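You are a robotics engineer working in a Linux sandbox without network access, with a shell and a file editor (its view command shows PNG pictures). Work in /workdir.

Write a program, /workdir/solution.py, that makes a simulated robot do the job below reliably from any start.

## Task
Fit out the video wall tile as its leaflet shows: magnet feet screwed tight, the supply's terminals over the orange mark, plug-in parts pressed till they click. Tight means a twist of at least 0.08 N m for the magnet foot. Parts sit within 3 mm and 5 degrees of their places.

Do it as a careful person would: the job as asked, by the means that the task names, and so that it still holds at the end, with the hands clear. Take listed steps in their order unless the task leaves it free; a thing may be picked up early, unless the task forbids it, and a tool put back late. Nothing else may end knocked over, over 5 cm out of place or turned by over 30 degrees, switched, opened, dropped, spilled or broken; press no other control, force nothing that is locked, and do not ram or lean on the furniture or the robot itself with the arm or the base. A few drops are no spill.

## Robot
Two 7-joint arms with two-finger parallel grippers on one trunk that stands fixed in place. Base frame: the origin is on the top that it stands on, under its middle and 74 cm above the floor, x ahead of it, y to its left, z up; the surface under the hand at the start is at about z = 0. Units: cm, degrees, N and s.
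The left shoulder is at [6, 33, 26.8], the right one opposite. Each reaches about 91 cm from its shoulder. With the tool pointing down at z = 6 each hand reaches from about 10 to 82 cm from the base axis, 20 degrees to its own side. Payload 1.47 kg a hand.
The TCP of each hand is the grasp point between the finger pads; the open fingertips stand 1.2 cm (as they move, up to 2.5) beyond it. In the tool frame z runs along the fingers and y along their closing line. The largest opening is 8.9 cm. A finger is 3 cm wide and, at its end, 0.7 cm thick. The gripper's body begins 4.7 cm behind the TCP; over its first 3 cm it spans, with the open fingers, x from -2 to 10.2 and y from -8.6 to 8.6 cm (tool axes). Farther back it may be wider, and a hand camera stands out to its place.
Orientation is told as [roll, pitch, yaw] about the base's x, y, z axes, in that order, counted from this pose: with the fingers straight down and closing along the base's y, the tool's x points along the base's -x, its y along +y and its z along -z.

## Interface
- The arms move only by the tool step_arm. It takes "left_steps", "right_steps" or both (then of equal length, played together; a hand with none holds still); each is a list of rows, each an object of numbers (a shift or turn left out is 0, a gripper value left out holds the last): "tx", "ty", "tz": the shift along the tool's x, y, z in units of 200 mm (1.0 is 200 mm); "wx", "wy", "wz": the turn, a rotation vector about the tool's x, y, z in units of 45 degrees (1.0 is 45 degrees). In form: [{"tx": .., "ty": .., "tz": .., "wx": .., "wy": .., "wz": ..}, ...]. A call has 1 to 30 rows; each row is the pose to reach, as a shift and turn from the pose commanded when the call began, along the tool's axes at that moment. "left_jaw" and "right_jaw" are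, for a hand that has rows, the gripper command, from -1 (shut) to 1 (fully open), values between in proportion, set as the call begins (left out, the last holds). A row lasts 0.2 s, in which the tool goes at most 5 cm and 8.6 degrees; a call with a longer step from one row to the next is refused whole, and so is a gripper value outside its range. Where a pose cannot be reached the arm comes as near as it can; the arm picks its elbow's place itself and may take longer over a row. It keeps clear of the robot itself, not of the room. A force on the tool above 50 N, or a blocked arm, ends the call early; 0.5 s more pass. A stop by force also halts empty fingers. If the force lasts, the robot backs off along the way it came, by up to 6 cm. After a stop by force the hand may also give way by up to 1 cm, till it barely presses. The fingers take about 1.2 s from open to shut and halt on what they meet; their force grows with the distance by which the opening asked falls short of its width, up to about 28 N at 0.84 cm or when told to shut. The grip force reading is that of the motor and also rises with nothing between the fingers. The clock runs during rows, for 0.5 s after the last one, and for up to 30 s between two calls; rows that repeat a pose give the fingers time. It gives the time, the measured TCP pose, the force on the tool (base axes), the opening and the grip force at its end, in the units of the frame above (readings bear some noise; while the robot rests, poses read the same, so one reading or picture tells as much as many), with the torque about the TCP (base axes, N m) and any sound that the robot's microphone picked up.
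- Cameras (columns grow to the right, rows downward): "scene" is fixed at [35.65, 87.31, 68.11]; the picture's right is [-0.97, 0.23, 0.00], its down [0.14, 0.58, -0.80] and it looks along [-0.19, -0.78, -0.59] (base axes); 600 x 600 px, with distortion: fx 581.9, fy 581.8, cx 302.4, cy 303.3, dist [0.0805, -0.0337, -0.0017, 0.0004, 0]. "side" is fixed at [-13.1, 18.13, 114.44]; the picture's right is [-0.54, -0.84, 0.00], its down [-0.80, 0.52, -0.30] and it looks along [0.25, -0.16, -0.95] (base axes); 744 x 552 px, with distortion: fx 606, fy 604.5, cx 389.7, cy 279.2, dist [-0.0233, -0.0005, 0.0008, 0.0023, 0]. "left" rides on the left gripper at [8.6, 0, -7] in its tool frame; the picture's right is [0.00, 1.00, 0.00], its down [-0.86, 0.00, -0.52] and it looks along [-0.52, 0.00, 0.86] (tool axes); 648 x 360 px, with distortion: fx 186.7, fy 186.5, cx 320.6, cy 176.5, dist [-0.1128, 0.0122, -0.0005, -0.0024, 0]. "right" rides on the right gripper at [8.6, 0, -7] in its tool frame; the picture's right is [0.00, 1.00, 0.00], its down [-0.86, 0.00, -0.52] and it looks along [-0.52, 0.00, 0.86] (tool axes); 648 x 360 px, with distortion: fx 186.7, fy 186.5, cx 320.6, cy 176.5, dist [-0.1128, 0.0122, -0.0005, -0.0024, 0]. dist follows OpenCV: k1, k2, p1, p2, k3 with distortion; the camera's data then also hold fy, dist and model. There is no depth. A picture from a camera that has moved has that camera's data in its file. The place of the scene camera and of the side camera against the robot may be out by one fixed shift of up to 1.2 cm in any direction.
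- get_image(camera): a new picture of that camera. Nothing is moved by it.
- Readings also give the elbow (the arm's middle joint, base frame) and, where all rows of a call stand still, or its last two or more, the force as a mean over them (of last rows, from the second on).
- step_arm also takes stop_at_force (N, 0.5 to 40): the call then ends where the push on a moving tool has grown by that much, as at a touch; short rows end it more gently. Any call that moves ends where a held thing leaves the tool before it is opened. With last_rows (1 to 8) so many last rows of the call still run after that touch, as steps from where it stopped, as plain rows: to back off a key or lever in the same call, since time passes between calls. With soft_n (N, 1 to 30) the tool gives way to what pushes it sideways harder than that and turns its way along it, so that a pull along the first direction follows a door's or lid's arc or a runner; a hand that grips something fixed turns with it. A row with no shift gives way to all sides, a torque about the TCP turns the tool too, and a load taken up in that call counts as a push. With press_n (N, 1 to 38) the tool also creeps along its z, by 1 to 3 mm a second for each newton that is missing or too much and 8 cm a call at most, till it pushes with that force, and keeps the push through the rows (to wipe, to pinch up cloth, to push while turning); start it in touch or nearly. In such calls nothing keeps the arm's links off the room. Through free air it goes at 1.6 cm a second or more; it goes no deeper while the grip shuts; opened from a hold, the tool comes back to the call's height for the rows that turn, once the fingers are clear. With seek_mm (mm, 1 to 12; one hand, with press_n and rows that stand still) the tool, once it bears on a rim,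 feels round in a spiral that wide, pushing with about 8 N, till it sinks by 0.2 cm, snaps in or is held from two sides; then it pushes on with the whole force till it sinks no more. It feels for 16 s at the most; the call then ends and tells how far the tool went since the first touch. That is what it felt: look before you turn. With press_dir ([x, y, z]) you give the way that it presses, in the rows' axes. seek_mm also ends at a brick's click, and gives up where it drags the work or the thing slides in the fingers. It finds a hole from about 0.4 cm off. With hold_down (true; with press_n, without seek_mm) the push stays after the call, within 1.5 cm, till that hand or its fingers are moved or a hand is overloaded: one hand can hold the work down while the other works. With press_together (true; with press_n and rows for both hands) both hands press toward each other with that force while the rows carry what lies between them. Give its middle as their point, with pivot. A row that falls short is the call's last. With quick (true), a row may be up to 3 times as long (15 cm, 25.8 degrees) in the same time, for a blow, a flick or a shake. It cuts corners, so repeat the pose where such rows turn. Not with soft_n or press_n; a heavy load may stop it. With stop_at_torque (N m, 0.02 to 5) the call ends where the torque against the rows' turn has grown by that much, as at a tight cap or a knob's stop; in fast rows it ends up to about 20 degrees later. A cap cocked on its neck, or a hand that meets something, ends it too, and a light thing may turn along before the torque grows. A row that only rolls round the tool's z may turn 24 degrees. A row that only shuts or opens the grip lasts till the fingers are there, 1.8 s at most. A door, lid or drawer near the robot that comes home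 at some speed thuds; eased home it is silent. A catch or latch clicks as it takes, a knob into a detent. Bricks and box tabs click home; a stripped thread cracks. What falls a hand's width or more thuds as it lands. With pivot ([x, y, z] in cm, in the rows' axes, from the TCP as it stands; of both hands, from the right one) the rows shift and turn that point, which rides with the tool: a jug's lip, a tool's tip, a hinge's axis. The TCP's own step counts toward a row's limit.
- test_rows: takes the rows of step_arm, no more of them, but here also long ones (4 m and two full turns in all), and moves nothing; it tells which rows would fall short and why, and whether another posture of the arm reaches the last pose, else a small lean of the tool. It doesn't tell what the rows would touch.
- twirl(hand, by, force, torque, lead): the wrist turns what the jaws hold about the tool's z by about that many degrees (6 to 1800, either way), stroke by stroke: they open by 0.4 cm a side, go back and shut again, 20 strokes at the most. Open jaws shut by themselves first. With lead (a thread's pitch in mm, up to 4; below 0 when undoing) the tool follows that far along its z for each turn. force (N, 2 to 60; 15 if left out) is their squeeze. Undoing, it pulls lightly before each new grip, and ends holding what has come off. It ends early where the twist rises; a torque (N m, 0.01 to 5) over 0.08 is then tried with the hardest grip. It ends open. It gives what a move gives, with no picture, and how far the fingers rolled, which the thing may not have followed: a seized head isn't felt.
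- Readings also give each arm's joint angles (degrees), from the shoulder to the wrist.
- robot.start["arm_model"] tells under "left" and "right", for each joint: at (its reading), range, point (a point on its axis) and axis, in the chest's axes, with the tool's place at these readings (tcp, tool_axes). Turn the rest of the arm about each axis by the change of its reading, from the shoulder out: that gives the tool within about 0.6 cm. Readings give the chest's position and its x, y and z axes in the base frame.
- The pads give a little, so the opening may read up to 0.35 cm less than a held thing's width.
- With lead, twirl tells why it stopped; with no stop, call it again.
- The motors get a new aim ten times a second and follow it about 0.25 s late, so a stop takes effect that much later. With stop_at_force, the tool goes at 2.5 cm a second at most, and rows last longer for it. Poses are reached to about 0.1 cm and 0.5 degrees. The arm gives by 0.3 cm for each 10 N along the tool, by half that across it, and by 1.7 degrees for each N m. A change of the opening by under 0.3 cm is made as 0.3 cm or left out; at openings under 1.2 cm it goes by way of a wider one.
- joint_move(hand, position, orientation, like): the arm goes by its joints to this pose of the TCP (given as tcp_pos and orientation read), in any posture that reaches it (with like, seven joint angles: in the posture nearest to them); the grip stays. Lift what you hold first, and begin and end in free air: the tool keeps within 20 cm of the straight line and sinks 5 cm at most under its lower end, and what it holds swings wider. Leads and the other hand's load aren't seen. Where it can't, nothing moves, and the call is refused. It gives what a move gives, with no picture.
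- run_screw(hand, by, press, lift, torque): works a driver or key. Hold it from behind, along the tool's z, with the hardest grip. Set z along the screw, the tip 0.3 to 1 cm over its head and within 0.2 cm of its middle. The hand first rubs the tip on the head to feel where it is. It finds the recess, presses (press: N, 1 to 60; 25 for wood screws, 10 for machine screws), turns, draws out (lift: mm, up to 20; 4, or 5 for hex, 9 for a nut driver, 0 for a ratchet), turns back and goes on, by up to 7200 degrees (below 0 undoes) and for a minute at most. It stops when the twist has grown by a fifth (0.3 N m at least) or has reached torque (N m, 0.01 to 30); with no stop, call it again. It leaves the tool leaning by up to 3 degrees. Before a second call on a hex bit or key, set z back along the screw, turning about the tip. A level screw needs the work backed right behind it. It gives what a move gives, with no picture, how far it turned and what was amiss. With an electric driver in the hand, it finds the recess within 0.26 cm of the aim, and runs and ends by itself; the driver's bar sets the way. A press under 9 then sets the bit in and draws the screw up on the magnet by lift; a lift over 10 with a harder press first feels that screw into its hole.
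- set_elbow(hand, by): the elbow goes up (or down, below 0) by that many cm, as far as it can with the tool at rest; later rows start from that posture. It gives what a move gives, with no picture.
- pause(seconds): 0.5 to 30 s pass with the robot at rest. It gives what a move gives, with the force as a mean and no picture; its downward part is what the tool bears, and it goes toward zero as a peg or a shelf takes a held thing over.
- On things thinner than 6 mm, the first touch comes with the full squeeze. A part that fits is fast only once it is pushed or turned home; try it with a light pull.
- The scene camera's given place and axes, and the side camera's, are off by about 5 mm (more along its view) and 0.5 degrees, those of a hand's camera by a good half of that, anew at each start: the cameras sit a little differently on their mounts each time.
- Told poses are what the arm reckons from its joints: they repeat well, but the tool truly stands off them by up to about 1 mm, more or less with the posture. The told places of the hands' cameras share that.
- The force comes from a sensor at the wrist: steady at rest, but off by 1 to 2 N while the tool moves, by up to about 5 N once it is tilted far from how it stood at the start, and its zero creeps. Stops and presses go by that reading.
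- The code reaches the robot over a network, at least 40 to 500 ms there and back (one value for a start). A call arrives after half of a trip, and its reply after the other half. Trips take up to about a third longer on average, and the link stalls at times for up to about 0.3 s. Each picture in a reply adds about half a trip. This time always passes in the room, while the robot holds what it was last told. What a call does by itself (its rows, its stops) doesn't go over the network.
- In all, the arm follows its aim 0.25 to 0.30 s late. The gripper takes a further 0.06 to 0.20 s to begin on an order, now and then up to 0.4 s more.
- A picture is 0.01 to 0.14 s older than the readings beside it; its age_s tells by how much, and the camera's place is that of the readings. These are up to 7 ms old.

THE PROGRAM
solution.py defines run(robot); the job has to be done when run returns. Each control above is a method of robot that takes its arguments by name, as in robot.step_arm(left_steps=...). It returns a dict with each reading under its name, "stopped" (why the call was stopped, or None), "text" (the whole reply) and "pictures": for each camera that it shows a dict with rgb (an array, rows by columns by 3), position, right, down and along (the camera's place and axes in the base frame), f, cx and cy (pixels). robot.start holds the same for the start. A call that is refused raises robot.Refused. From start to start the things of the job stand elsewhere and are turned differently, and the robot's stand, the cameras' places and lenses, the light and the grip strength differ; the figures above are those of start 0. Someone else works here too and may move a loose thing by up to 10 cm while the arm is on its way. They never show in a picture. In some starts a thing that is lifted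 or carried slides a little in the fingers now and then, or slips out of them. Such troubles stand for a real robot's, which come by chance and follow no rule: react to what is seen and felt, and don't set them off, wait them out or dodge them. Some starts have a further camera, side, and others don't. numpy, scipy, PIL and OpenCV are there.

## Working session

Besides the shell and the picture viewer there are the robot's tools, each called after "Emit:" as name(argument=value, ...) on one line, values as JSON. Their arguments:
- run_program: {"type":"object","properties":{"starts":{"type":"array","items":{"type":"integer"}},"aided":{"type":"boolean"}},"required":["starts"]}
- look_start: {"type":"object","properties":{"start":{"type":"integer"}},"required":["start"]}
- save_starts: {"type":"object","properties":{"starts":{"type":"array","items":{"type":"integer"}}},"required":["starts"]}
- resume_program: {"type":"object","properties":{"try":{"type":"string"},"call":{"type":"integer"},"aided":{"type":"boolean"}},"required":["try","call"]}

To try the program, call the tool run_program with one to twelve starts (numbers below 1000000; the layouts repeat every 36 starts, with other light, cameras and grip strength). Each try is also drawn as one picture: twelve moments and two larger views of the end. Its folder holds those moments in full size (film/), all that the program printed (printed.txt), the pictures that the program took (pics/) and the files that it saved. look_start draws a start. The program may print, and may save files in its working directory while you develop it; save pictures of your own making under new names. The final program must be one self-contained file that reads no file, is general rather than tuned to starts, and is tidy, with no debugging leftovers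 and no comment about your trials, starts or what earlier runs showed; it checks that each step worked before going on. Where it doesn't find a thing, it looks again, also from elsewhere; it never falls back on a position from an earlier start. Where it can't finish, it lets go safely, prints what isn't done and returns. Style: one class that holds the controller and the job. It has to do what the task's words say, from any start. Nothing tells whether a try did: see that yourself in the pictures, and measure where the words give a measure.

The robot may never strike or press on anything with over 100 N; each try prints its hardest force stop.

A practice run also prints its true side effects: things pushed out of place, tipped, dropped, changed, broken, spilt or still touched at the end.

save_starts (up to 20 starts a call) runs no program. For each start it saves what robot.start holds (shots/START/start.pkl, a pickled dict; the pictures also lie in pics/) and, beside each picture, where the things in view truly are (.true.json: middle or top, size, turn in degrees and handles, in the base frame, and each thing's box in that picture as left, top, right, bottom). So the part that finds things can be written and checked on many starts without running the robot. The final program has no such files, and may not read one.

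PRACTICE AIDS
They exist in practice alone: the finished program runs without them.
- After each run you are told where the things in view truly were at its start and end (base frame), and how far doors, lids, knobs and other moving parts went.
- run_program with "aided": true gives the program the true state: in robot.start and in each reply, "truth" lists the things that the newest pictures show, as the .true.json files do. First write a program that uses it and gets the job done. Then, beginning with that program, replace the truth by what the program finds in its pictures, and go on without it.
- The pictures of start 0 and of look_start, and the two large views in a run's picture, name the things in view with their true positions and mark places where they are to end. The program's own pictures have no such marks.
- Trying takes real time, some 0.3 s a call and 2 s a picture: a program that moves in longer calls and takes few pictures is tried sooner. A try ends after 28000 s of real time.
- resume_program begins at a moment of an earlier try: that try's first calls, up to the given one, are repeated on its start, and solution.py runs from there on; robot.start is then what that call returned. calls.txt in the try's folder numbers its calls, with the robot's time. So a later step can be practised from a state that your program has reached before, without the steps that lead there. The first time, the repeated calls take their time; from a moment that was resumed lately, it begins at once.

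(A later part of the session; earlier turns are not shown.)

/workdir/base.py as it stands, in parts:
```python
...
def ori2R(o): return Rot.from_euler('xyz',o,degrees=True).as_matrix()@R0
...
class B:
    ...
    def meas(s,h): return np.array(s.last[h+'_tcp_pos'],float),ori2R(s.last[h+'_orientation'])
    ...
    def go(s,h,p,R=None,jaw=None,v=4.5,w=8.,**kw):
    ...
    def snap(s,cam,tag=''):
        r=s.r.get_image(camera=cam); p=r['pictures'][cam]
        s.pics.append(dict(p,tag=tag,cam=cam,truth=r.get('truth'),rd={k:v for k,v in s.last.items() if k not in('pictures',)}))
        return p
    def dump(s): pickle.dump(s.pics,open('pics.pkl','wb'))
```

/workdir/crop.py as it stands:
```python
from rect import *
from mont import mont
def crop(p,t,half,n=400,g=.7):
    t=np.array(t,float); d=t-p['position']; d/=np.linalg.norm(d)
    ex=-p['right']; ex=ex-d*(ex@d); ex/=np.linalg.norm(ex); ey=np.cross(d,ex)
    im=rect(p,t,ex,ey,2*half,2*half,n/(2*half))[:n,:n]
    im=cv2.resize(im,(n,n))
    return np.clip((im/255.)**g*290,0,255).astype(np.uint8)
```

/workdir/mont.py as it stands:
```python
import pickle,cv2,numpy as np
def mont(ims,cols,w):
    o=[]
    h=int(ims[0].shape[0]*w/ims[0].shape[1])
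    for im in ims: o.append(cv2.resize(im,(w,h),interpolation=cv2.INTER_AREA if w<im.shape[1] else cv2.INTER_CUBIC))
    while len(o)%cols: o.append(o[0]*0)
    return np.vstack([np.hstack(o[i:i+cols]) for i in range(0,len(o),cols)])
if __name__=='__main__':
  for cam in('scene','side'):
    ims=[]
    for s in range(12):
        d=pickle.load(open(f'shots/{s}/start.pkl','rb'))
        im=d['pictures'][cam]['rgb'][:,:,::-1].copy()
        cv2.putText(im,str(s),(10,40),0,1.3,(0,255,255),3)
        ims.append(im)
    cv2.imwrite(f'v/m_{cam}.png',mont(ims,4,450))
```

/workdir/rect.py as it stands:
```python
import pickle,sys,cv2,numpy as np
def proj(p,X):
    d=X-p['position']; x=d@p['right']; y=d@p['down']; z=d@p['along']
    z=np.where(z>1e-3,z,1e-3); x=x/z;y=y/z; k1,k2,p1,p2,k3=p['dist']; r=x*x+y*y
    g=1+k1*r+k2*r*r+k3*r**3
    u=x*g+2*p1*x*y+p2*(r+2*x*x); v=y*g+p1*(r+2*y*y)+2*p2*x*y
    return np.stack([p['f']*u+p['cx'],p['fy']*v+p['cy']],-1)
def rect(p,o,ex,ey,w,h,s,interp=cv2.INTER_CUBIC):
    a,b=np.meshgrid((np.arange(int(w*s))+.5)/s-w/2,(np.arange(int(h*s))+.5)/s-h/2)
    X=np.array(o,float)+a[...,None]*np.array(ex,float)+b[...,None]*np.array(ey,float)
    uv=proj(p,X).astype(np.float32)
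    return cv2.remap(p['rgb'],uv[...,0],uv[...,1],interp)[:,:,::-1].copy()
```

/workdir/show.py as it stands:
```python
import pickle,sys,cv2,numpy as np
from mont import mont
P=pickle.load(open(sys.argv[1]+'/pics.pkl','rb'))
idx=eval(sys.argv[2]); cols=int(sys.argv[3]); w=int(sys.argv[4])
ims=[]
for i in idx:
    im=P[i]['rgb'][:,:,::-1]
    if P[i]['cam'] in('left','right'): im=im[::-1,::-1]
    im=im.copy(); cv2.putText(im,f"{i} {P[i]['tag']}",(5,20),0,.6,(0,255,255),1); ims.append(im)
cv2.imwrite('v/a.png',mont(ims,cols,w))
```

View /workdir/v/a.png

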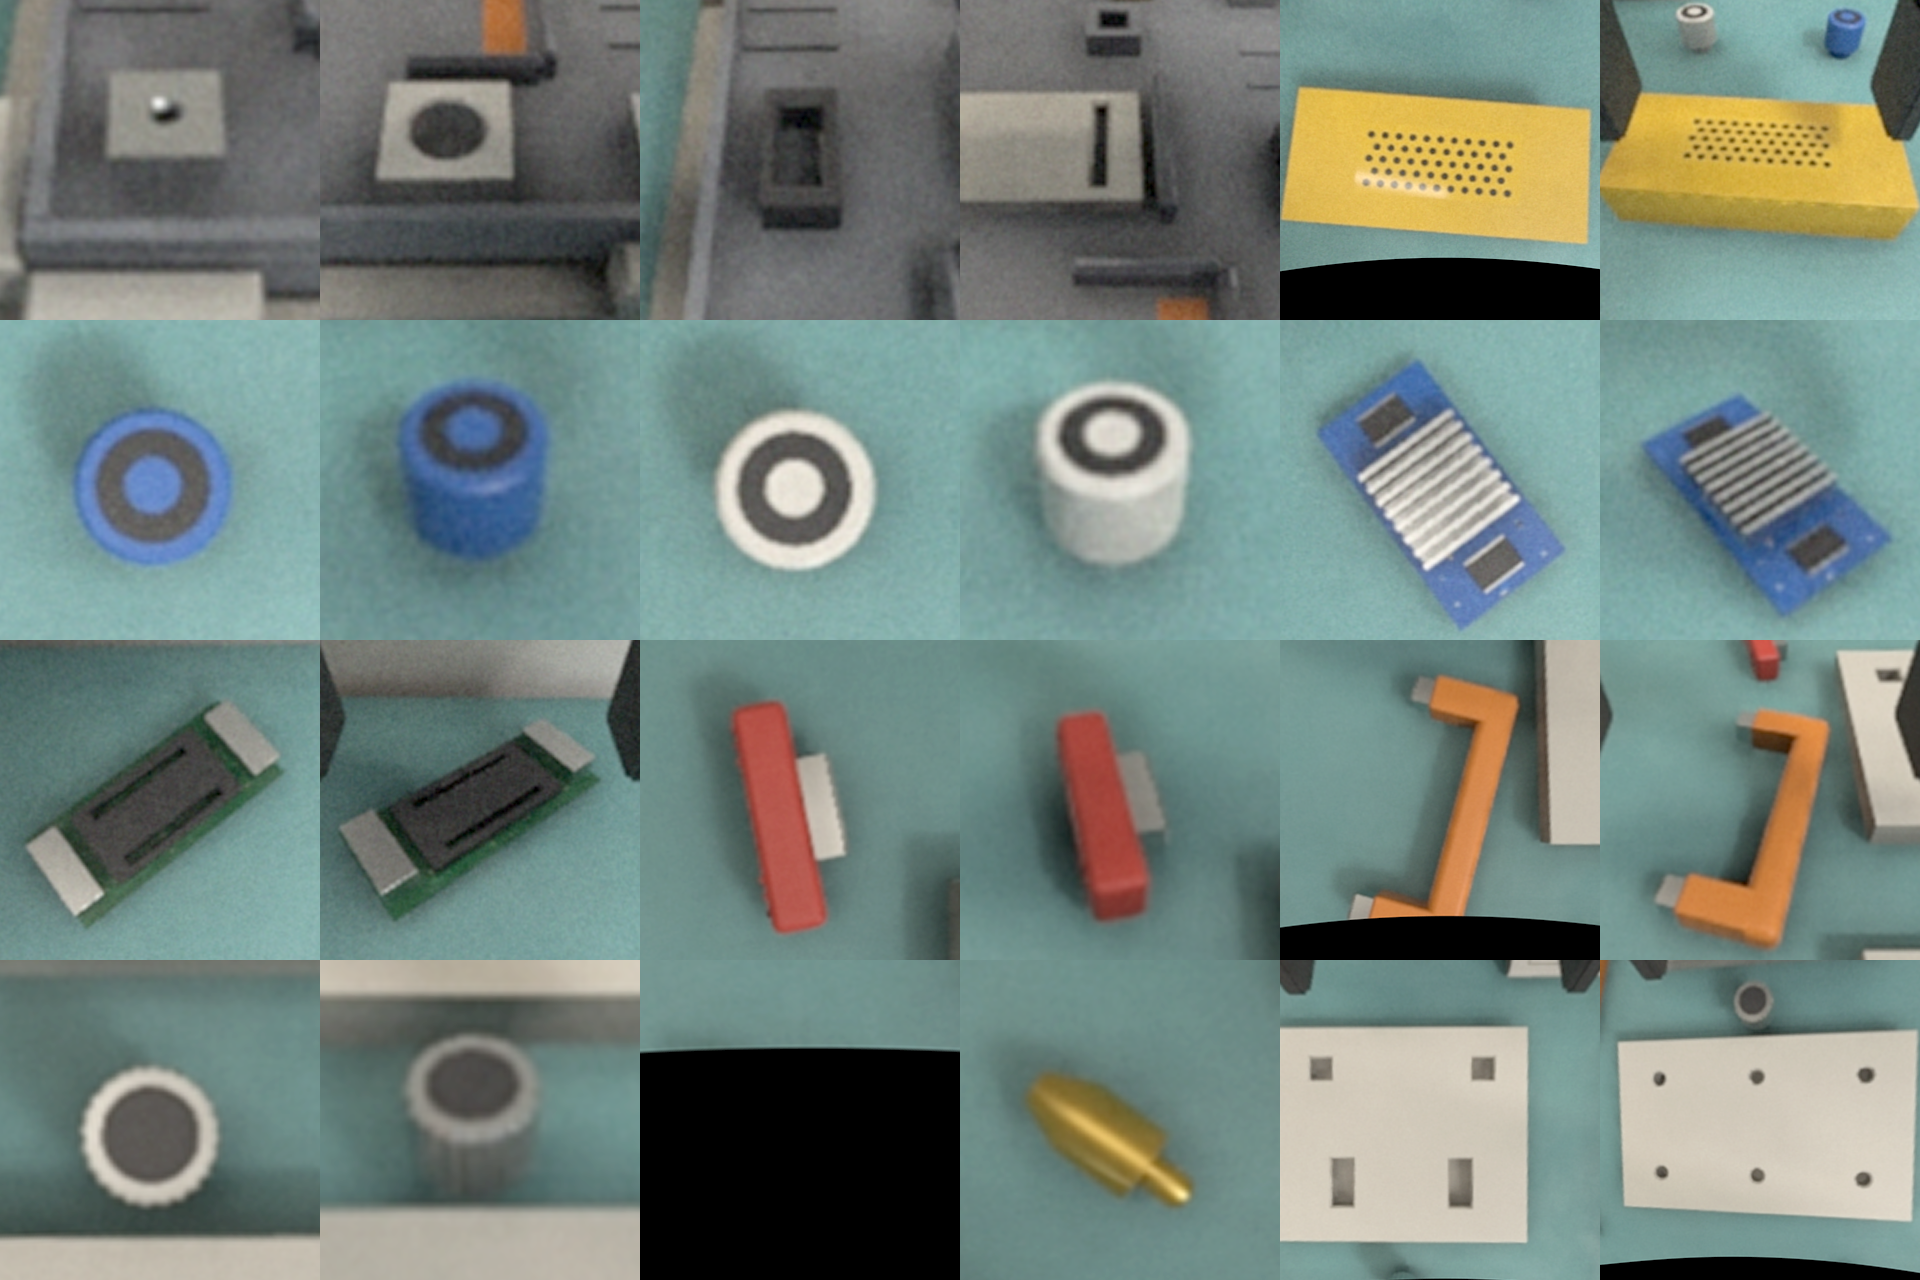

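```bash
cd /workdir; cat > lay.py <<'E'
import json,glob,pickle,sys,numpy as np,cv2
def layout(s):
    th={}
    for f in glob.glob(f'/workdir/shots/{s}/pics/*.true.json'):
        for t in json.load(open(f))['things']: th[(t['name'],tuple(t['centre']))]=t
    return list(th.values())
if __name__=='__main__':
  from collections import Counter
  C=Counter()
  for s in range(36):
    L=layout(s); parts='power hub magnet_f locating side carrying receiving'
    ex=[(t['name'],t['centre'][:2],t['yaw']) for t in L if t['name'] in('tile leaflet','video wall tile','lock holder','magnet holder') or not any(t['name'].startswith(p.replace('_',' ')) for p in parts.split())]
    odd=[(t['name'],t['tilt'],t['foot_top_z']) for t in L if (t['name'],t['tilt'],t['foot_top_z'][0]) not in [(n,0,0) for n in('power supply','hub cover','magnet foot','power inlet','power outlet','hub board','receiving card','tile leaflet','lock holder','magnet holder')]+[(n,90,0) for n in('locating pin','side lock','carrying handle')] and t['name']!='video wall tile']
    for t in L: C[(t['name'],tuple(t['size']))]+=1
    print(s,len(L),ex,odd)
  print(C)
E
python3 lay.py
```

```text
0 16 [('tile leaflet', [57.1, -3.9], -90.0)] []
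1 16 [('lock holder', [38.5, 3.0], -90.0)] []
2 16 [('video wall tile', [36.5, -9.0], -90.0)] []
3 16 [('tile leaflet', [62.4, -19.0], -90.0)] []
4 16 [('tile leaflet', [56.7, -10.4], -89.0)] []
5 16 [('lock holder', [43.5, 8.0], -90.0)] []
6 16 [('lock holder', [43.5, -2.0], -90.0)] [('side lock', 0, [0.5, 2.6])]
7 16 [('tile leaflet', [62.4, -9.0], -90.0)] []
8 16 [('video wall tile', [36.5, -14.0], -90.0)] []
9 16 [('lock holder', [38.5, -7.0], -90.0)] [('magnet foot', 90, [-0.2, 2.2]), ('carrying handle', 89, [0.0, 1.8])]
10 16 [('tile leaflet', [62.8, 9.3], -90.0)] []
11 16 [('lock holder', [43.5, 8.0], -90.0)] []
12 16 [('tile leaflet', [62.1, 2.6], -89.0)] [('magnet foot', 90, [-0.4, 2.4]), ('carrying handle', 0, [0.5, 4.7])]
13 16 [('lock holder', [43.5, -2.0], -90.0)] [('locating pin', 90, [-0.1, 1.4])]
14 16 [('tile leaflet', [62.0, -2.8], -92.0)] []
15 16 [('tile leaflet', [57.4, -14.0], -90.0)] [('carrying handle', 0, [0.5, 4.7])]
16 16 [('lock holder', [38.5, 13.0], -90.0)] [('magnet foot', 90, [-0.2, 2.2])]
17 16 [('tile leaflet', [62.4, 1.0], -90.0)] [('magnet foot', 90, [-0.4, 2.4])]
18 16 [('lock holder', [43.5, 28.0], -90.0)] [('locating pin', 90, [-0.2, 1.5])]
19 16 [('tile leaflet', [62.4, 1.0], -90.0)] [('locating pin', 90, [-0.1, 1.4]), ('carrying handle', 0, [0.0, 4.2])]
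20 16 [('tile leaflet', [57.2, -4.2], -90.0)] []
21 16 [('video wall tile', [36.5, 1.0], -90.0)] [('side lock', 0, [0.5, 2.6])]
22 16 [('lock holder', [43.5, -12.0], -90.0)] []
23 16 [('lock holder', [43.5, -2.0], -90.0)] [('magnet foot', 90, [-0.2, 2.2]), ('locating pin', 0, [0.5, 3.4])]
24 16 [('lock holder', [43.5, 28.0], -90.0)] [('locating pin', 105, [-0.2, 1.8])]
25 16 [('tile leaflet', [62.4, -8.8], -91.0)] []
26 16 [('video wall tile', [36.5, -9.0], -90.0)] [('carrying handle', 0, [0.5, 4.7])]
27 16 [('tile leaflet', [62.4, 1.0], -90.0)] [('locating pin', 90, [-0.1, 1.4]), ('carrying handle', 0, [0.0, 4.2])]
28 16 [('tile leaflet', [56.6, -2.8], -90.0)] []
29 16 [('narrow led module', [45.1, 15.0], -90.0)] [('magnet foot', 90, [-0.2, 2.2]), ('side lock', 0, [0.5, 2.6]), ('narrow led module', 0, [0.4, 12.4])]
30 16 [('lock holder', [43.5, -12.0], -90.0)] []
31 16 [('video wall tile', [36.5, -9.0], -90.0)] []
32 16 [('video wall tile', [36.5, -9.0], -90.0)] []
33 16 [('knurled knob', [43.0, 53.0], -90.0)] [('knurled knob', 0, [0.0, 1.7])]
34 16 [('tile leaflet', [62.4, -9.0], -90.0)] []
35 16 [('video wall tile', [36.5, -19.0], -90.0)] [('side lock', 0, [0.5, 2.6])]
Counter({('magnet foot', (2.0, 2.0, 2.3)): 144, ('locating pin', (1.3, 1.3, 2.9)): 72, ('side lock', (1.6, 5.4, 2.1)): 72, ('power supply', (14.0, 4.4, 2.9)): 36, ('hub cover', (12.9, 5.8, 3.0)): 36, ('power inlet', (2.6, 2.6, 2.8)): 36, ('power outlet', (2.6, 2.6, 2.8)): 36, ('carrying handle', (10.4, 1.4, 4.2)): 36, ('hub board', (10.8, 4.6, 1.7)): 36, ('receiving card', (6.8, 3.6, 1.5)): 36, ('tile leaflet', (42.0, 19.3, 26.5)): 15, ('lock holder', (13.6, 11.6, 1.3)): 12, ('video wall tile', (25.0, 25.0, 2.8)): 7, ('narrow led module', (6.7, 1.3, 12.0)): 1, ('knurled knob', (2.8, 2.8, 1.7)): 1})
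```

```bash
cd /workdir; cat >> lay.py <<'E'
def tile_xy(s):
    for t in layout(s):
        c=t['centre']
        if t['name']=='video wall tile': return np.array(c[:2])
        if t['name']=='lock holder': return np.array(c[:2])+[-7,-27]
        if t['name']=='tile leaflet': return np.array([round((c[0]-25.9-31.5)/5)*5+31.5,round((c[1]+4)/5)*5-4])
    return {29:np.array([36.5,-44.]),33:np.array([36.5,1.])}[s]
E
cat > plotlay.py <<'E'
from lay import *
from mont import mont
col={'power supply':(160,160,160),'hub cover':(0,220,255),'magnet foot':(255,255,255),'locating pin':(0,255,255),'side lock':(0,0,255),'power inlet':(255,80,0),'power outlet':(200,200,255),'carrying handle':(0,140,255),'hub board':(0,160,0),'receiving card':(255,0,0)}
S=2.5
def P(x,y): return (int((70-y)*S*8),int((72-x)*S*8))
def box(im,c,sz,yaw,cl,th):
    a=np.radians(yaw);R=np.array([[np.cos(a),-np.sin(a)],[np.sin(a),np.cos(a)]])
    pts=np.array([P(*(np.array(c[:2])+R@(np.array(k)*sz[:2]/2))) for k in((1,1),(1,-1),(-1,-1),(-1,1))])
    (cv2.fillPoly(im,[pts],cl,shift=3) if th<0 else cv2.polylines(im,[pts],True,cl,th,shift=3))
ims=[]
for s in range(36):
    im=np.full((int(85*S),int(155*S),3),40,np.uint8); T=tile_xy(s)
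    for c,r in(((6,33),6.3),((6,-33),6.3),((0,0),5)): cv2.circle(im,P(*c),int(r*S*8),(120,120,120),-1,shift=3)
    for c in((6,33),(6,-33)): cv2.circle(im,P(*c),int(68*S*8),(70,70,70),1,shift=3)
    box(im,T,np.array([27,27]),0,(150,150,150),1); box(im,T+[7,27],np.array([11.6,13.6]),0,(150,150,150),1);box(im,T+[-8,27],np.array([10,15]),0,(150,150,150),1)
    box(im,T+[25.9,0],np.array([19.3,42]),0,(150,100,150),1)
    for t in layout(s):
        if t['name'] in col:
            sz=np.array(t['size']); 
            if t['tilt']>45:
                if t['name']=='carrying handle': sz=np.array([10.4,4.2])
                elif t['name']=='side lock': sz=np.array([2.1,5.4])
                else: sz=np.array([2,2.])
            box(im,t['centre'],sz,t['yaw'],col[t['name']],-1)
    cv2.putText(im,f'{s} {T}',(3,14),0,.5,(0,255,0),1); cv2.rectangle(im,(0,0),im.shape[1::-1],(255,255,255),1)
    ims.append(im)
cv2.imwrite('v/a.png',mont(ims,5,ims[0].shape[1]))
E
python3 plotlay.py
```

```text
(no output)
```

View /workdir/v/a.png

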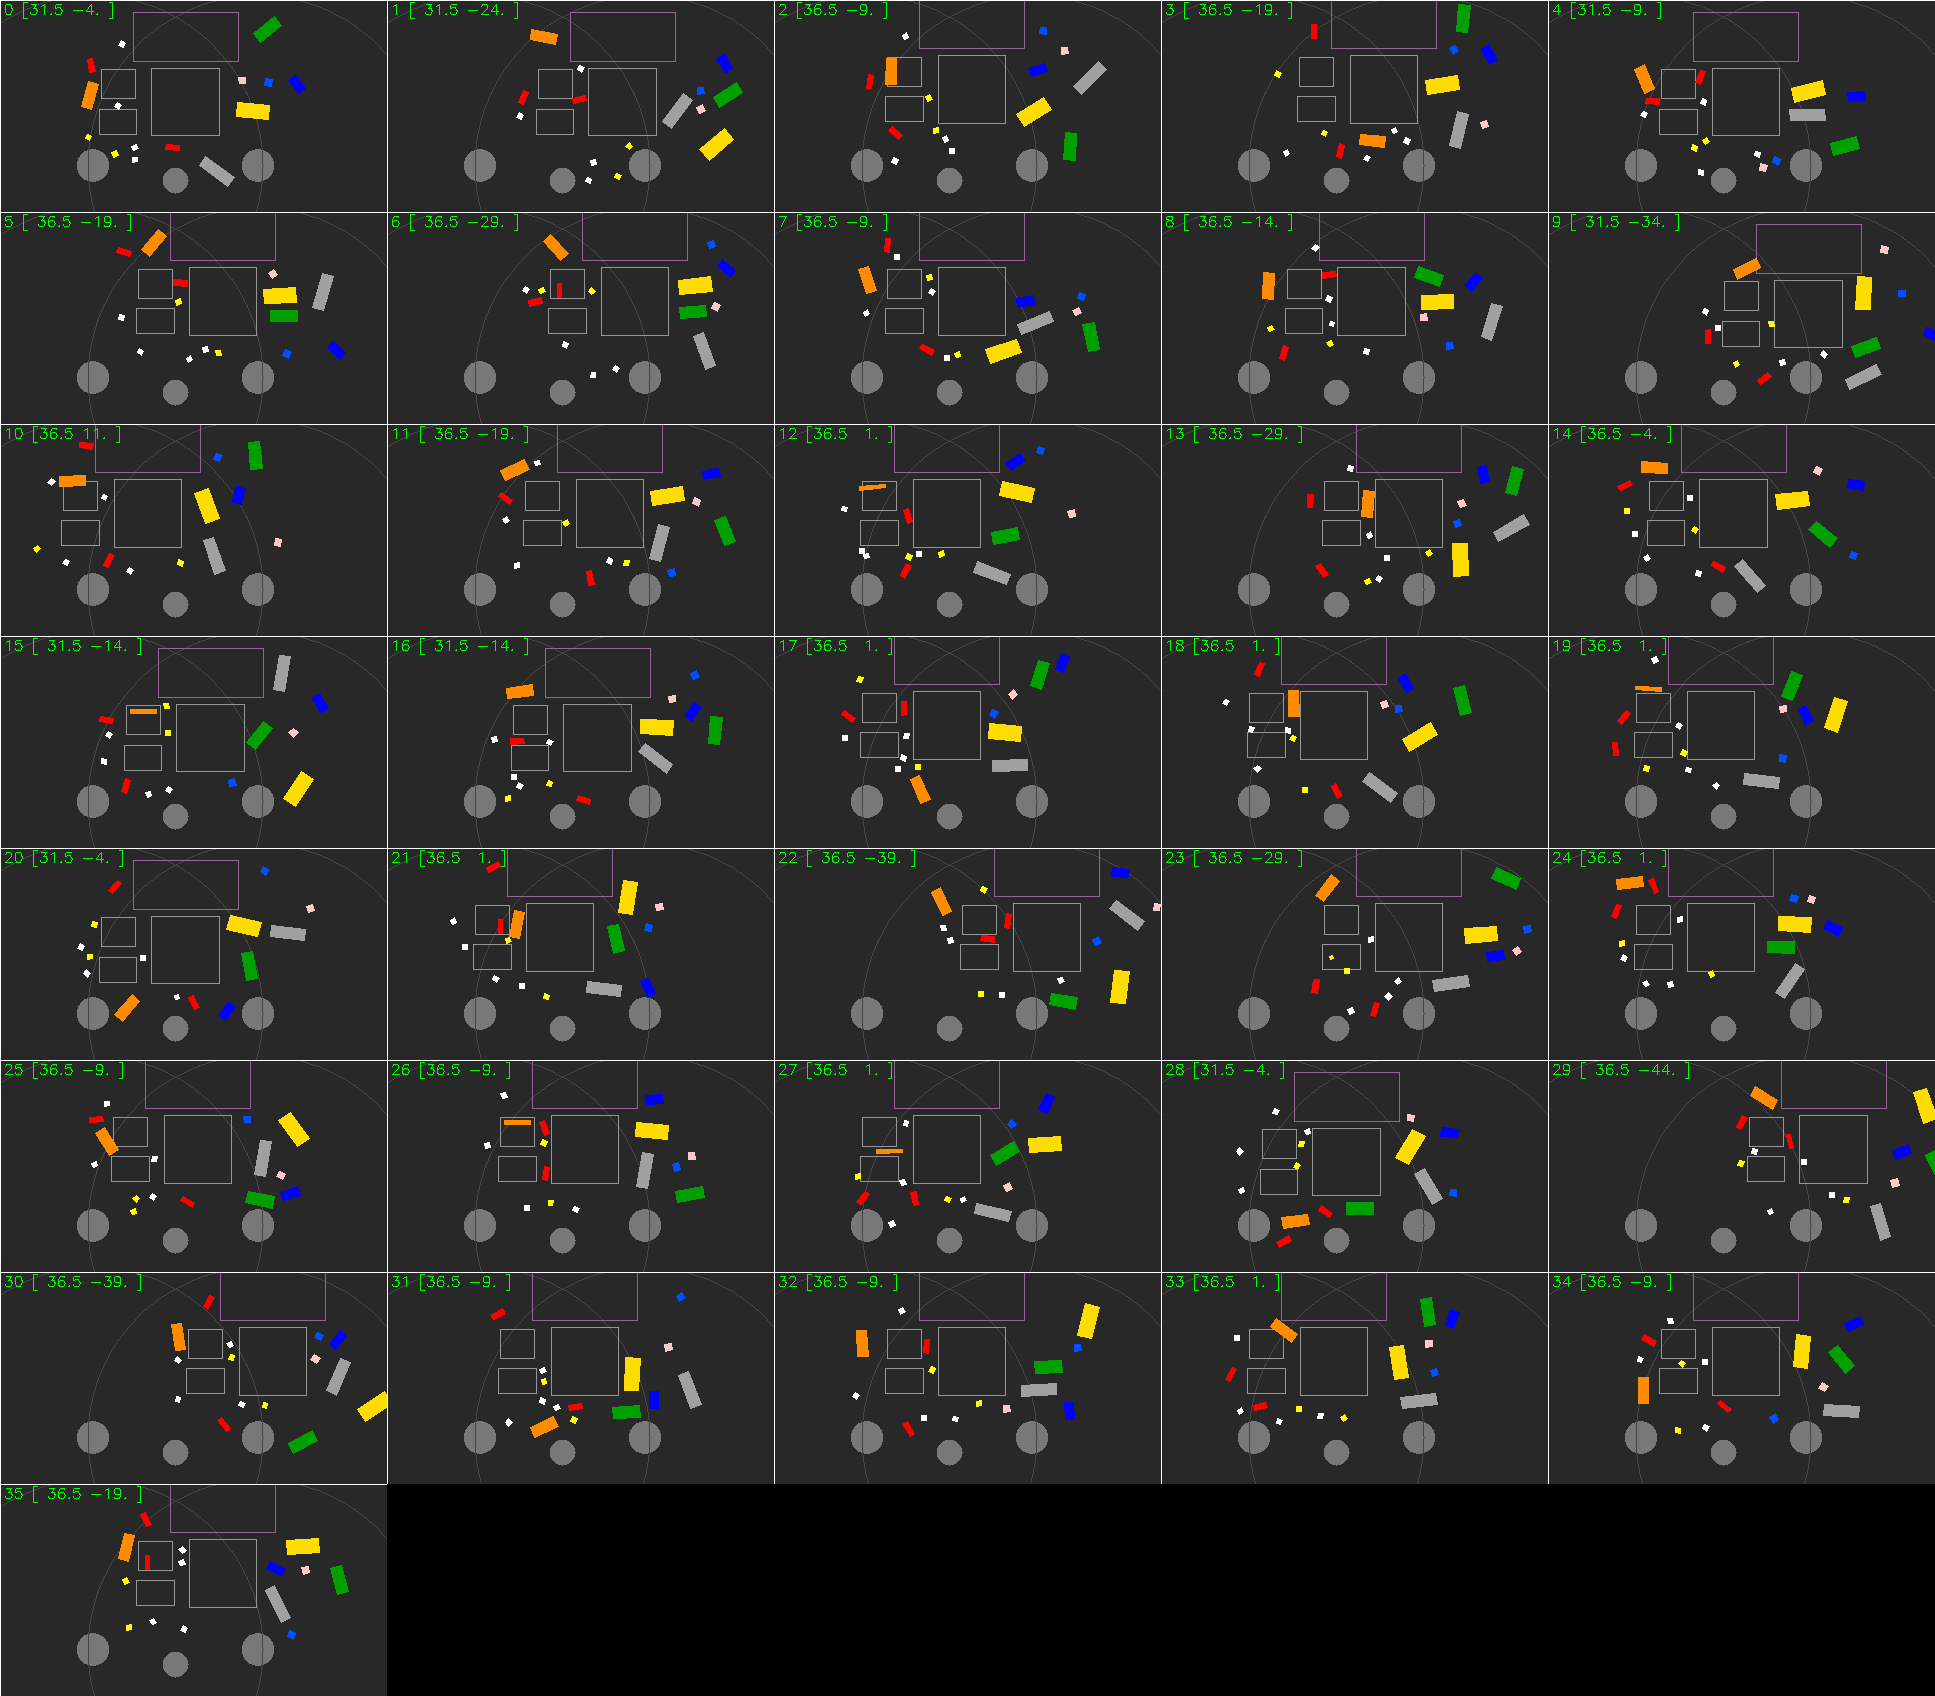

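```bash
cd /workdir
cat > job.py <<'E'
CAM=np.array([8.6,0,-7.])
def run(robot):
    b=B(robot)
    h='right'
    b.go(h,[48,-35,20],ori2R([0,0,0])); b.go(h,[50,-38,6])
    for jaw in (1,.6,.2,-.2,-.6,-1):
        b.go(h,[50,-38,3.5],jaw=jaw); b.last=robot.step_arm(right_steps=[{}]*6,right_jaw=jaw)
        r=b.go(h,[50,-38,0],v=.12,stop_at_force=3)
        r=robot.pause(seconds=.5); print(jaw,r['right_width'],r['right_tcp_pos'],r['right_wrist_force'],r['right_gripper_force'])
        b.last=r;b.cmd[h]=b.meas(h)
    b.go(h,[50,-38,20]); b.go(h,[35,-8,30],ori2R([0,0,0]))
    for yaw in (0,90):
      b.go(h,[35,-8,30],ori2R([0,0,yaw]))
      for jaw in (1,0,-.7):
        b.last=robot.step_arm(right_steps=[{}]*7,right_jaw=jaw)
        R=Rot.from_euler('x',-90,degrees=True).as_matrix()@ori2R([0,0,90]); R=R@Rot.from_euler('y',20,degrees=True).as_matrix()
        print(R.round(2))
        for c in ([35,12,29],[35,17,42]):
            b.go('left',np.array(c)-R@CAM,R); b.snap('left',f'{yaw} {jaw}'); print(b.last['left_tcp_pos'],b.last['left_orientation'],b.last['right_width'])
        b.snap('right',f'{jaw}')
    b.dump()
E
cat base.py job.py > solution.py
```

```text
(no output)
```

Emit:
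run_program(starts=[0])

```text
start 0: the program ran to its end; ended at 89 s after 66 calls; force stops 0; side effects: none; picture: runs/006_start0/film.png
truly, at the start (base frame, cm): power supply middle [3.6, -16.5, 1.5], turned 55.0 degrees; hub cover middle [27.8, -31.1, 1.5], turned -95.0 degrees; magnet foot middle [54.5, 21.3, 1.2], turned -119.0 degrees; magnet foot middle [8.3, 16.2, 1.2], turned -174.0 degrees; magnet foot middle [29.8, 23.0, 1.2], turned -123.0 degrees; magnet foot middle [13.2, 16.2, 1.2], turned -156.0 degrees; locating pin middle [17.2, 34.8, 0.7], turned 54.0 degrees; locating pin middle [10.6, 24.3, 0.7], turned -157.0 degrees; side lock middle [46.0, 33.7, 0.8], turned -79.0 degrees; side lock middle [13.2, 1.1, 0.8], turned -3.0 degrees; power inlet middle [39.2, -37.2, 1.4], turned -96.0 degrees; power outlet middle [40.0, -26.7, 1.4], turned 93.0 degrees; carrying handle middle [34.1, 34.1, 0.7], turned -15.0 degrees; hub board middle [60.3, -36.9, 0.9], turned -52.0 degrees; receiving card middle [38.5, -48.6, 0.8], turned 37.0 degrees; tile leaflet middle [57.1, -3.9, 13.3], turned -90.0 degrees
truly, at the end (base frame, cm): power supply middle [3.6, -16.5, 1.5], turned 55.0 degrees; hub cover middle [27.8, -31.1, 1.5], turned -95.0 degrees; magnet foot middle [54.5, 21.3, 1.2], turned -119.0 degrees; magnet foot middle [8.3, 16.2, 1.2], turned -174.0 degrees; magnet foot middle [29.8, 23.0, 1.2], turned -123.0 degrees; magnet foot middle [13.2, 16.2, 1.2], turned -156.0 degrees; locating pin middle [17.2, 34.8, 0.7], turned 54.0 degrees; locating pin middle [10.6, 24.3, 0.7], turned -157.0 degrees; side lock middle [46.0, 33.7, 0.8], turned -79.0 degrees; side lock middle [13.2, 1.1, 0.8], turned -3.0 degrees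; power inlet middle [39.2, -37.2, 1.4], turned -96.0 degrees; power outlet middle [40.0, -26.7, 1.4], turned 93.0 degrees; carrying handle middle [34.1, 34.1, 0.7], turned -15.0 degrees; hub board middle [60.3, -36.9, 0.9], turned -52.0 degrees; receiving card middle [38.5, -48.6, 0.8], turned 37.0 degrees; lock holder middle [38.5, 23.0, 0.7], turned -90.0 degrees
ked; the commanded pose now lies on the row's line, as far along as the tool got
-0.2 3.56 [49.98, -38.0, 2.45] [-0.2, 0.5, 0.2] 0.0
  short right [50, -38, 0] [ 50.03 -38.02   2.54] stopped in row 11 (right hand): the force on the tool changed by as much as was asked; the commanded pose now lies on the row's line, as far along as the tool got
-0.6 1.76 [50.04, -38.03, 2.54] [-0.1, 0.3, 0.3] 0.0
  short right [50, -38, 0] [ 50.03 -38.     2.45] stopped in row 11 (right hand): the force on the tool changed by as much as was asked; the commanded pose now lies on the row's line, as far along as the tool got
-1 0.0 [50.03, -38.0, 2.45] [0.0, 0.2, 0.4] 20.3
[[-0.   -1.   -0.  ]
 [ 0.34  0.   -0.94]
 [ 0.94 -0.    0.34]]
  short left [35.          2.48077842 23.31278446] [36.75 16.97 26.81] None
[36.75, 16.97, 26.81] [-57.1, 64.3, 8.2] 8.88
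  short left [35.          7.48077842 36.31278446] [36.72 16.95 26.86] None
[36.72, 16.95, 26.86] [-57.2, 64.3, 8.0] 8.88
[[-0.   -1.   -0.  ]
 [ 0.34  0.   -0.94]
 [ 0.94 -0.    0.34]]
  short left [35.          2.48077842 23.31278446] [36.7  16.86 26.88] None
[36.7, 16.86, 26.88] [-57.2, 64.3, 7.9] 4.48
  short left [35.          7.48077842 36.31278446] [36.71 16.86 26.86] None
[36.71, 16.86, 26.86] [-57.2, 64.3, 8.0] 4.48
[[-0.   -1.   -0.  ]
 [ 0.34  0.   -0.94]
 [ 0.94 -0.    0.34]]
  short left [35.          2.48077842 23.31278446] [36.7  16.85 26.87] None
[36.7, 16.85, 26.87] [-57.2, 64.3, 8.0] 1.37
  short left [35.          7.48077842 36.31278446] [36.7  16.85 26.87] None
[36.7, 16.85, 26.87] [-57.2, 64.3, 8.0] 1.37
[[-0.   -1.   -0.  ]
 [ 0.34  0.   -0.94]
 [ 0.94 -0.    0.34]]
  short left [35.          2.48077842 23.31278446] [36.7  16.85 26.86] None
[36.7, 16.85, 26.86] [-58.2, 64.4, 7.2] 8.85
  short left [35.          7.48077842 36.31278446] [36.7  16.85 26.86] None
[36.7, 16.85, 26.86] [-58.2, 64.4, 7.2] 8.85
[[-0.   -1.   -0.  ]
 [ 0.34  0.   -0.94]
 [ 0.94 -0.    0.34]]
  short left [35.          2.48077842 23.31278446] [36.7  16.85 26.86] None
[36.7, 16.85, 26.86] [-58.2, 64.4, 7.2] 4.45
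  short left [35.          7.48077842 36.31278446] [36.7  16.85 26.86] None
[36.7, 16.85, 26.86] [-58.2, 64.4, 7.2] 4.45
[[-0.   -1.   -0.  ]
 [ 0.34  0.   -0.94]
 [ 0.94 -0.    0.34]]
  short left [35.          2.48077842 23.31278446] [36.7  16.85 26.86] None
[36.7, 16.85, 26.86] [-58.2, 64.4, 7.2] 1.37
  short left [35.          7.48077842 36.31278446] [36.7  16.85 26.86] None
[36.7, 16.85, 26.86] [-58.2, 64.4, 7.2] 1.37
```

```bash
cd /workdir; grep -v short runs/006_start0/printed.txt | head -7; python3 show.py runs/006_start0 "[0,3,6,9,12,15,2,5,8]" 3 648
```

```text
1 8.88 [49.98, -37.96, 1.23] [-0.5, 0.1, -0.2] 0.0
0.6 7.08 [50.05, -38.02, 1.83] [-0.1, 0.2, 0.3] 0.0
0.2 5.35 [49.96, -38.01, 2.24] [0.1, 0.3, 0.3] 0.0
-0.2 3.56 [49.98, -38.0, 2.45] [-0.2, 0.5, 0.2] 0.0
-0.6 1.76 [50.04, -38.03, 2.54] [-0.1, 0.3, 0.3] 0.0
-1 0.0 [50.03, -38.0, 2.45] [0.0, 0.2, 0.4] 20.3
[[-0.   -1.   -0.  ]
```

View /workdir/v/a.png

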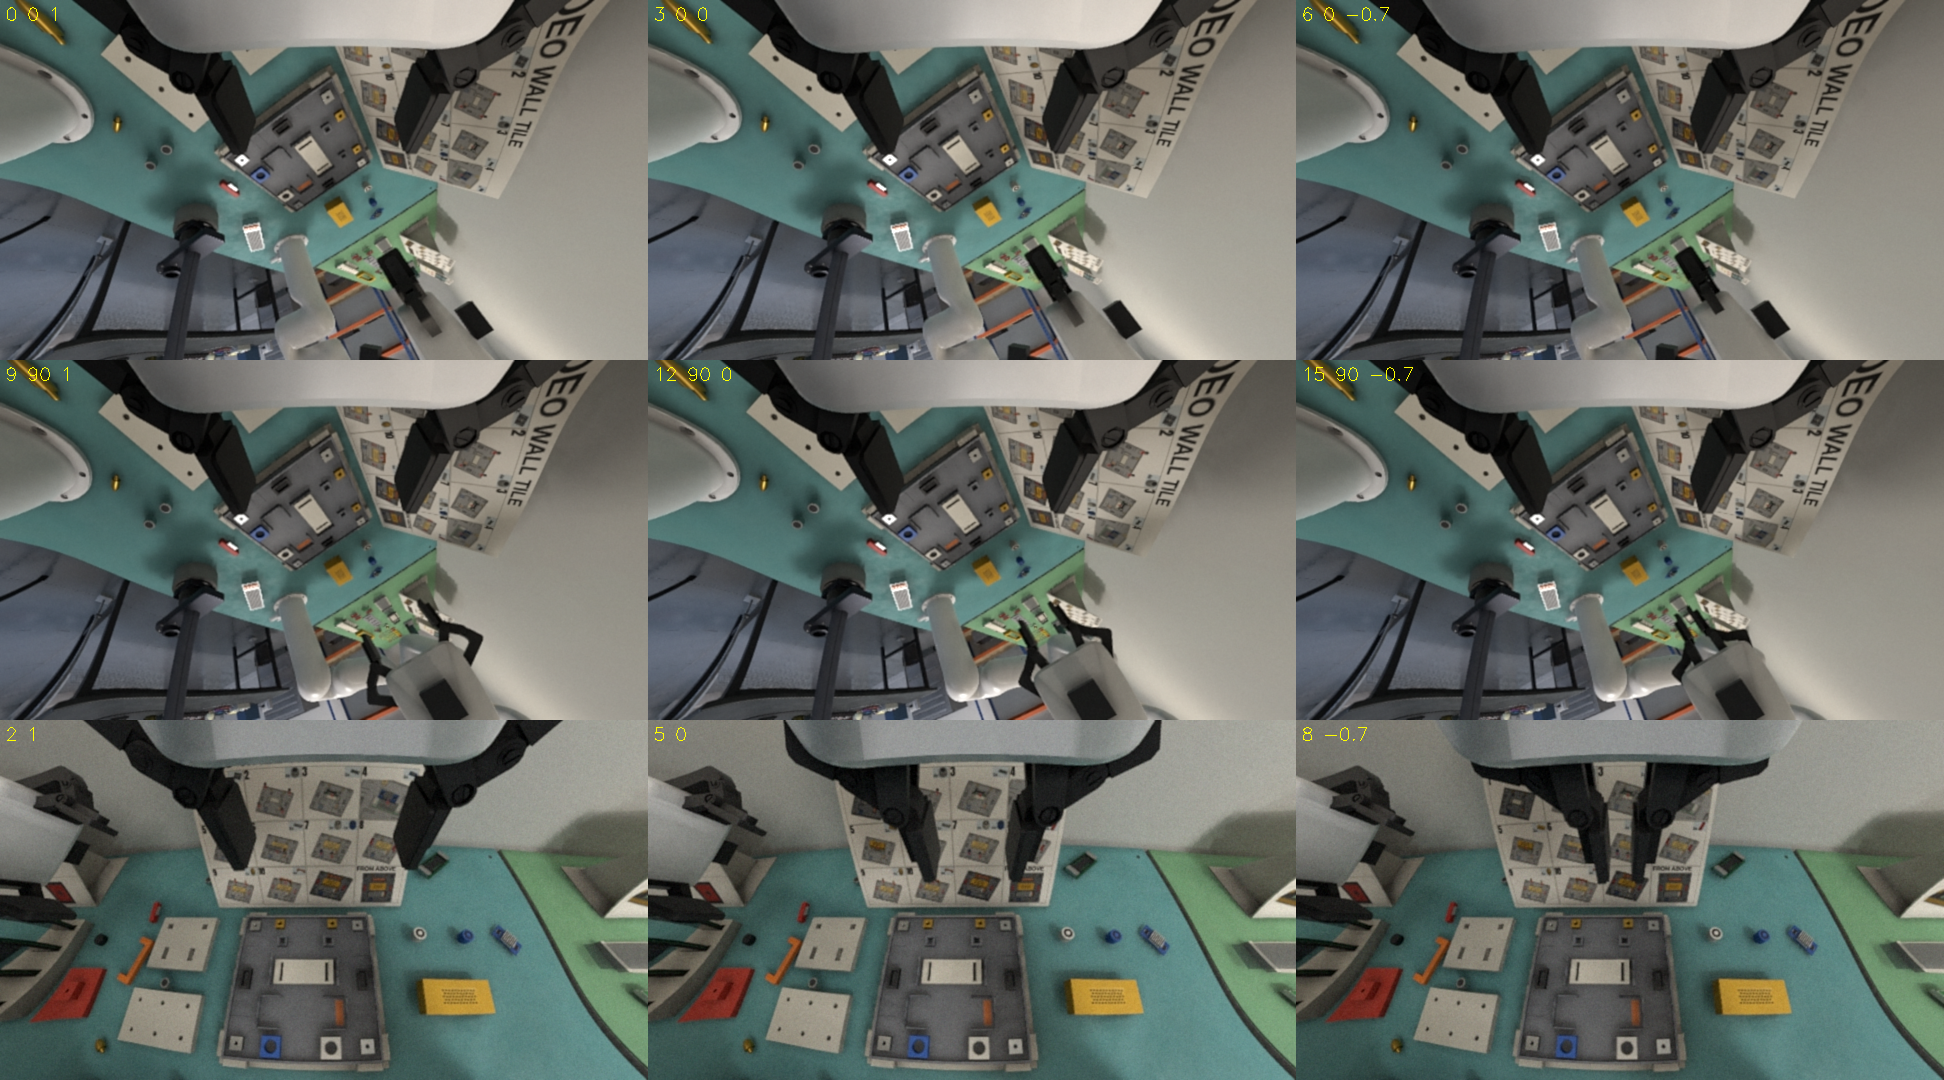

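```bash
cd /workdir; cat > job.py <<'E'
CAM=np.array([8.6,0,-7.])
def run(robot):
    b=B(robot)
    h='left'
    def test(h,p,R):
        p0,Ra=b.cmd[h]; d=Ra.T@(np.array(p,float)-p0); rv=Rot.from_matrix(Ra.T@R).as_rotvec(degrees=True)
        r=robot.test_rows(**{h+'_steps':[dict(zip(('tx','ty','tz','wx','wy','wz'),map(float,np.r_[d/20,rv/45])))]})
        print(p,{k:v for k,v in r.items() if k!='truth'})
    test('left',[20,34,3],ori2R([0,0,0])); test('left',[40,34,3],ori2R([0,0,0])); test('left',[90,34,3],ori2R([0,0,0])); test('right',[10.6,24.3,3],ori2R([0,0,-90]))
    sc=robot.start['pictures']['scene']; a=sc['along']
    # tool z along the picture's down, so that the hand is seen square on
    z=sc['down']
    for name,x in (('side',-sc['right']),('front',a)):
        R=np.c_[x,np.cross(z,x),z]
        for dist,off,jaws in ((22,1,(1,0,-.6)),(45,12,(1,))):
            p=sc['position']+a*dist+z*off
            b.go(h,p,R); print(b.last['left_joint angles'])
            for j in jaws:
                b.last=robot.step_arm(left_steps=[{}]*7,left_jaw=j); b.snap('scene',f'{name}{j}')
    b.dump()
E
cat base.py job.py > solution.py
```

```text
(no output)
```

Emit:
run_program(starts=[0], aided=true)

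```text
start 0: the program ran to its end; ended at 31 s after 24 calls; force stops 0; side effects: none; picture: runs/007_start0/film.png
truly, at the start (base frame, cm): power supply middle [3.6, -16.5, 1.5], turned 55.0 degrees; hub cover middle [27.8, -31.1, 1.5], turned -95.0 degrees; magnet foot middle [54.5, 21.3, 1.2], turned -119.0 degrees; magnet foot middle [8.3, 16.2, 1.2], turned -174.0 degrees; magnet foot middle [29.8, 23.0, 1.2], turned -123.0 degrees; magnet foot middle [13.2, 16.2, 1.2], turned -156.0 degrees; locating pin middle [17.2, 34.8, 0.7], turned 54.0 degrees; locating pin middle [10.6, 24.3, 0.7], turned -157.0 degrees; side lock middle [46.0, 33.7, 0.8], turned -79.0 degrees; side lock middle [13.2, 1.1, 0.8], turned -3.0 degrees; power inlet middle [39.2, -37.2, 1.4], turned -96.0 degrees; power outlet middle [40.0, -26.7, 1.4], turned 93.0 degrees; carrying handle middle [34.1, 34.1, 0.7], turned -15.0 degrees; hub board middle [60.3, -36.9, 0.9], turned -52.0 degrees; receiving card middle [38.5, -48.6, 0.8], turned 37.0 degrees; tile leaflet middle [57.1, -3.9, 13.3], turned -90.0 degrees
truly, at the end (base frame, cm): power supply middle [3.6, -16.5, 1.5], turned 55.0 degrees; hub cover middle [27.8, -31.1, 1.5], turned -95.0 degrees; magnet foot middle [54.5, 21.3, 1.2], turned -119.0 degrees; magnet foot middle [8.3, 16.2, 1.2], turned -174.0 degrees; magnet foot middle [29.8, 23.0, 1.2], turned -123.0 degrees; magnet foot middle [13.2, 16.2, 1.2], turned -156.0 degrees; locating pin middle [17.2, 34.8, 0.7], turned 54.0 degrees; side lock middle [46.0, 33.7, 0.8], turned -79.0 degrees; side lock middle [13.2, 1.1, 0.8], turned -3.0 degrees; power inlet middle [39.2, -37.2, 1.4], turned -96.0 degrees; power outlet middle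 [40.0, -26.7, 1.4], turned 93.0 degrees; carrying handle middle [34.1, 34.1, 0.7], turned -15.0 degrees; hub board middle [60.3, -36.9, 0.9], turned -52.0 degrees; receiving card middle [38.5, -48.6, 0.8], turned 37.0 degrees; narrow led module middle [29.3, 60.0, 6.4], turned -90.0 degrees; narrow led module middle [23.9, 60.0, 6.4], turned -90.0 degrees
[20, 34, 3] {'stopped': None, 'text': "left hand would fall short: row 1 (row 1: the arm would meet the robot's body; short by 8.0 cm and 0.0 degrees; no clear posture reaches the last pose from here; it does with the tool turned by [-21.0, 21.0, 0.0] degrees about the base axes)", 'left hand would fall short': "row 1 (row 1: the arm would meet the robot's body; short by 8.0 cm and 0.0 degrees; no clear posture reaches the last pose from here; it does with the tool turned by [-21.0, 21.0, 0.0] degrees about the base axes)", 'pictures': {}}
[40, 34, 3] {'stopped': None, 'text': 'every row is in reach', 'every row is in reach': '', 'pictures': {}}
[90, 34, 3] {'stopped': None, 'text': 'left hand would fall short: row 1 (row 1: joint 7 at its end (1 is at the shoulder); short by 14.5 cm and 0.0 degrees; no clear posture reaches the last pose from here)', 'left hand would fall short': 'row 1 (row 1: joint 7 at its end (1 is at the shoulder); short by 14.5 cm and 0.0 degrees; no clear posture reaches the last pose from here)', 'pictures': {}}
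[10.6, 24.3, 3] {'stopped': None, 'text': 'right hand would fall short: row 1 (row 1: the arm would meet the other arm; short by 10.7 cm and 21.0 degrees; no clear posture reaches the last pose from here)', 'right hand would fall short': 'row 1 (row 1: the arm would meet the other arm; short by 10.7 cm and 21.0 degrees; no clear posture reaches the last pose from here)', 'pictures': {}}
  short left [31.689  70.6707 54.2375] [35.09 60.04 45.86] None
[-175.3, -85.5, 20.8, 111.4, 86.9, 140.8, 175.4]
  short left [28.9177 59.0278 31.726 ] [35.11 60.09 45.75] None
[-175.1, -85.6, 20.9, 111.6, 86.9, 140.7, 175.3]
[-175.6, -73.5, 28.7, 94.7, 78.9, 114.3, 154.0]
[-131.5, -104.9, 41.0, 148.5, 69.4, 94.0, 156.6]
```

```bash
cd /workdir; cat runs/007_start0/printed.txt; python3 show.py runs/007_start0 "range(8)" 4 480
```

```text
[20, 34, 3] {'stopped': None, 'text': "left hand would fall short: row 1 (row 1: the arm would meet the robot's body; short by 8.0 cm and 0.0 degrees; no clear posture reaches the last pose from here; it does with the tool turned by [-21.0, 21.0, 0.0] degrees about the base axes)", 'left hand would fall short': "row 1 (row 1: the arm would meet the robot's body; short by 8.0 cm and 0.0 degrees; no clear posture reaches the last pose from here; it does with the tool turned by [-21.0, 21.0, 0.0] degrees about the base axes)", 'pictures': {}}
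[40, 34, 3] {'stopped': None, 'text': 'every row is in reach', 'every row is in reach': '', 'pictures': {}}
[90, 34, 3] {'stopped': None, 'text': 'left hand would fall short: row 1 (row 1: joint 7 at its end (1 is at the shoulder); short by 14.5 cm and 0.0 degrees; no clear posture reaches the last pose from here)', 'left hand would fall short': 'row 1 (row 1: joint 7 at its end (1 is at the shoulder); short by 14.5 cm and 0.0 degrees; no clear posture reaches the last pose from here)', 'pictures': {}}
[10.6, 24.3, 3] {'stopped': None, 'text': 'right hand would fall short: row 1 (row 1: the arm would meet the other arm; short by 10.7 cm and 21.0 degrees; no clear posture reaches the last pose from here)', 'right hand would fall short': 'row 1 (row 1: the arm would meet the other arm; short by 10.7 cm and 21.0 degrees; no clear posture reaches the last pose from here)', 'pictures': {}}
  short left [31.689  70.6707 54.2375] [35.09 60.04 45.86] None
[-175.3, -85.5, 20.8, 111.4, 86.9, 140.8, 175.4]
  short left [28.9177 59.0278 31.726 ] [35.11 60.09 45.75] None
[-175.1, -85.6, 20.9, 111.6, 86.9, 140.7, 175.3]
[-175.6, -73.5, 28.7, 94.7, 78.9, 114.3, 154.0]
[-131.5, -104.9, 41.0, 148.5, 69.4, 94.0, 156.6]
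```

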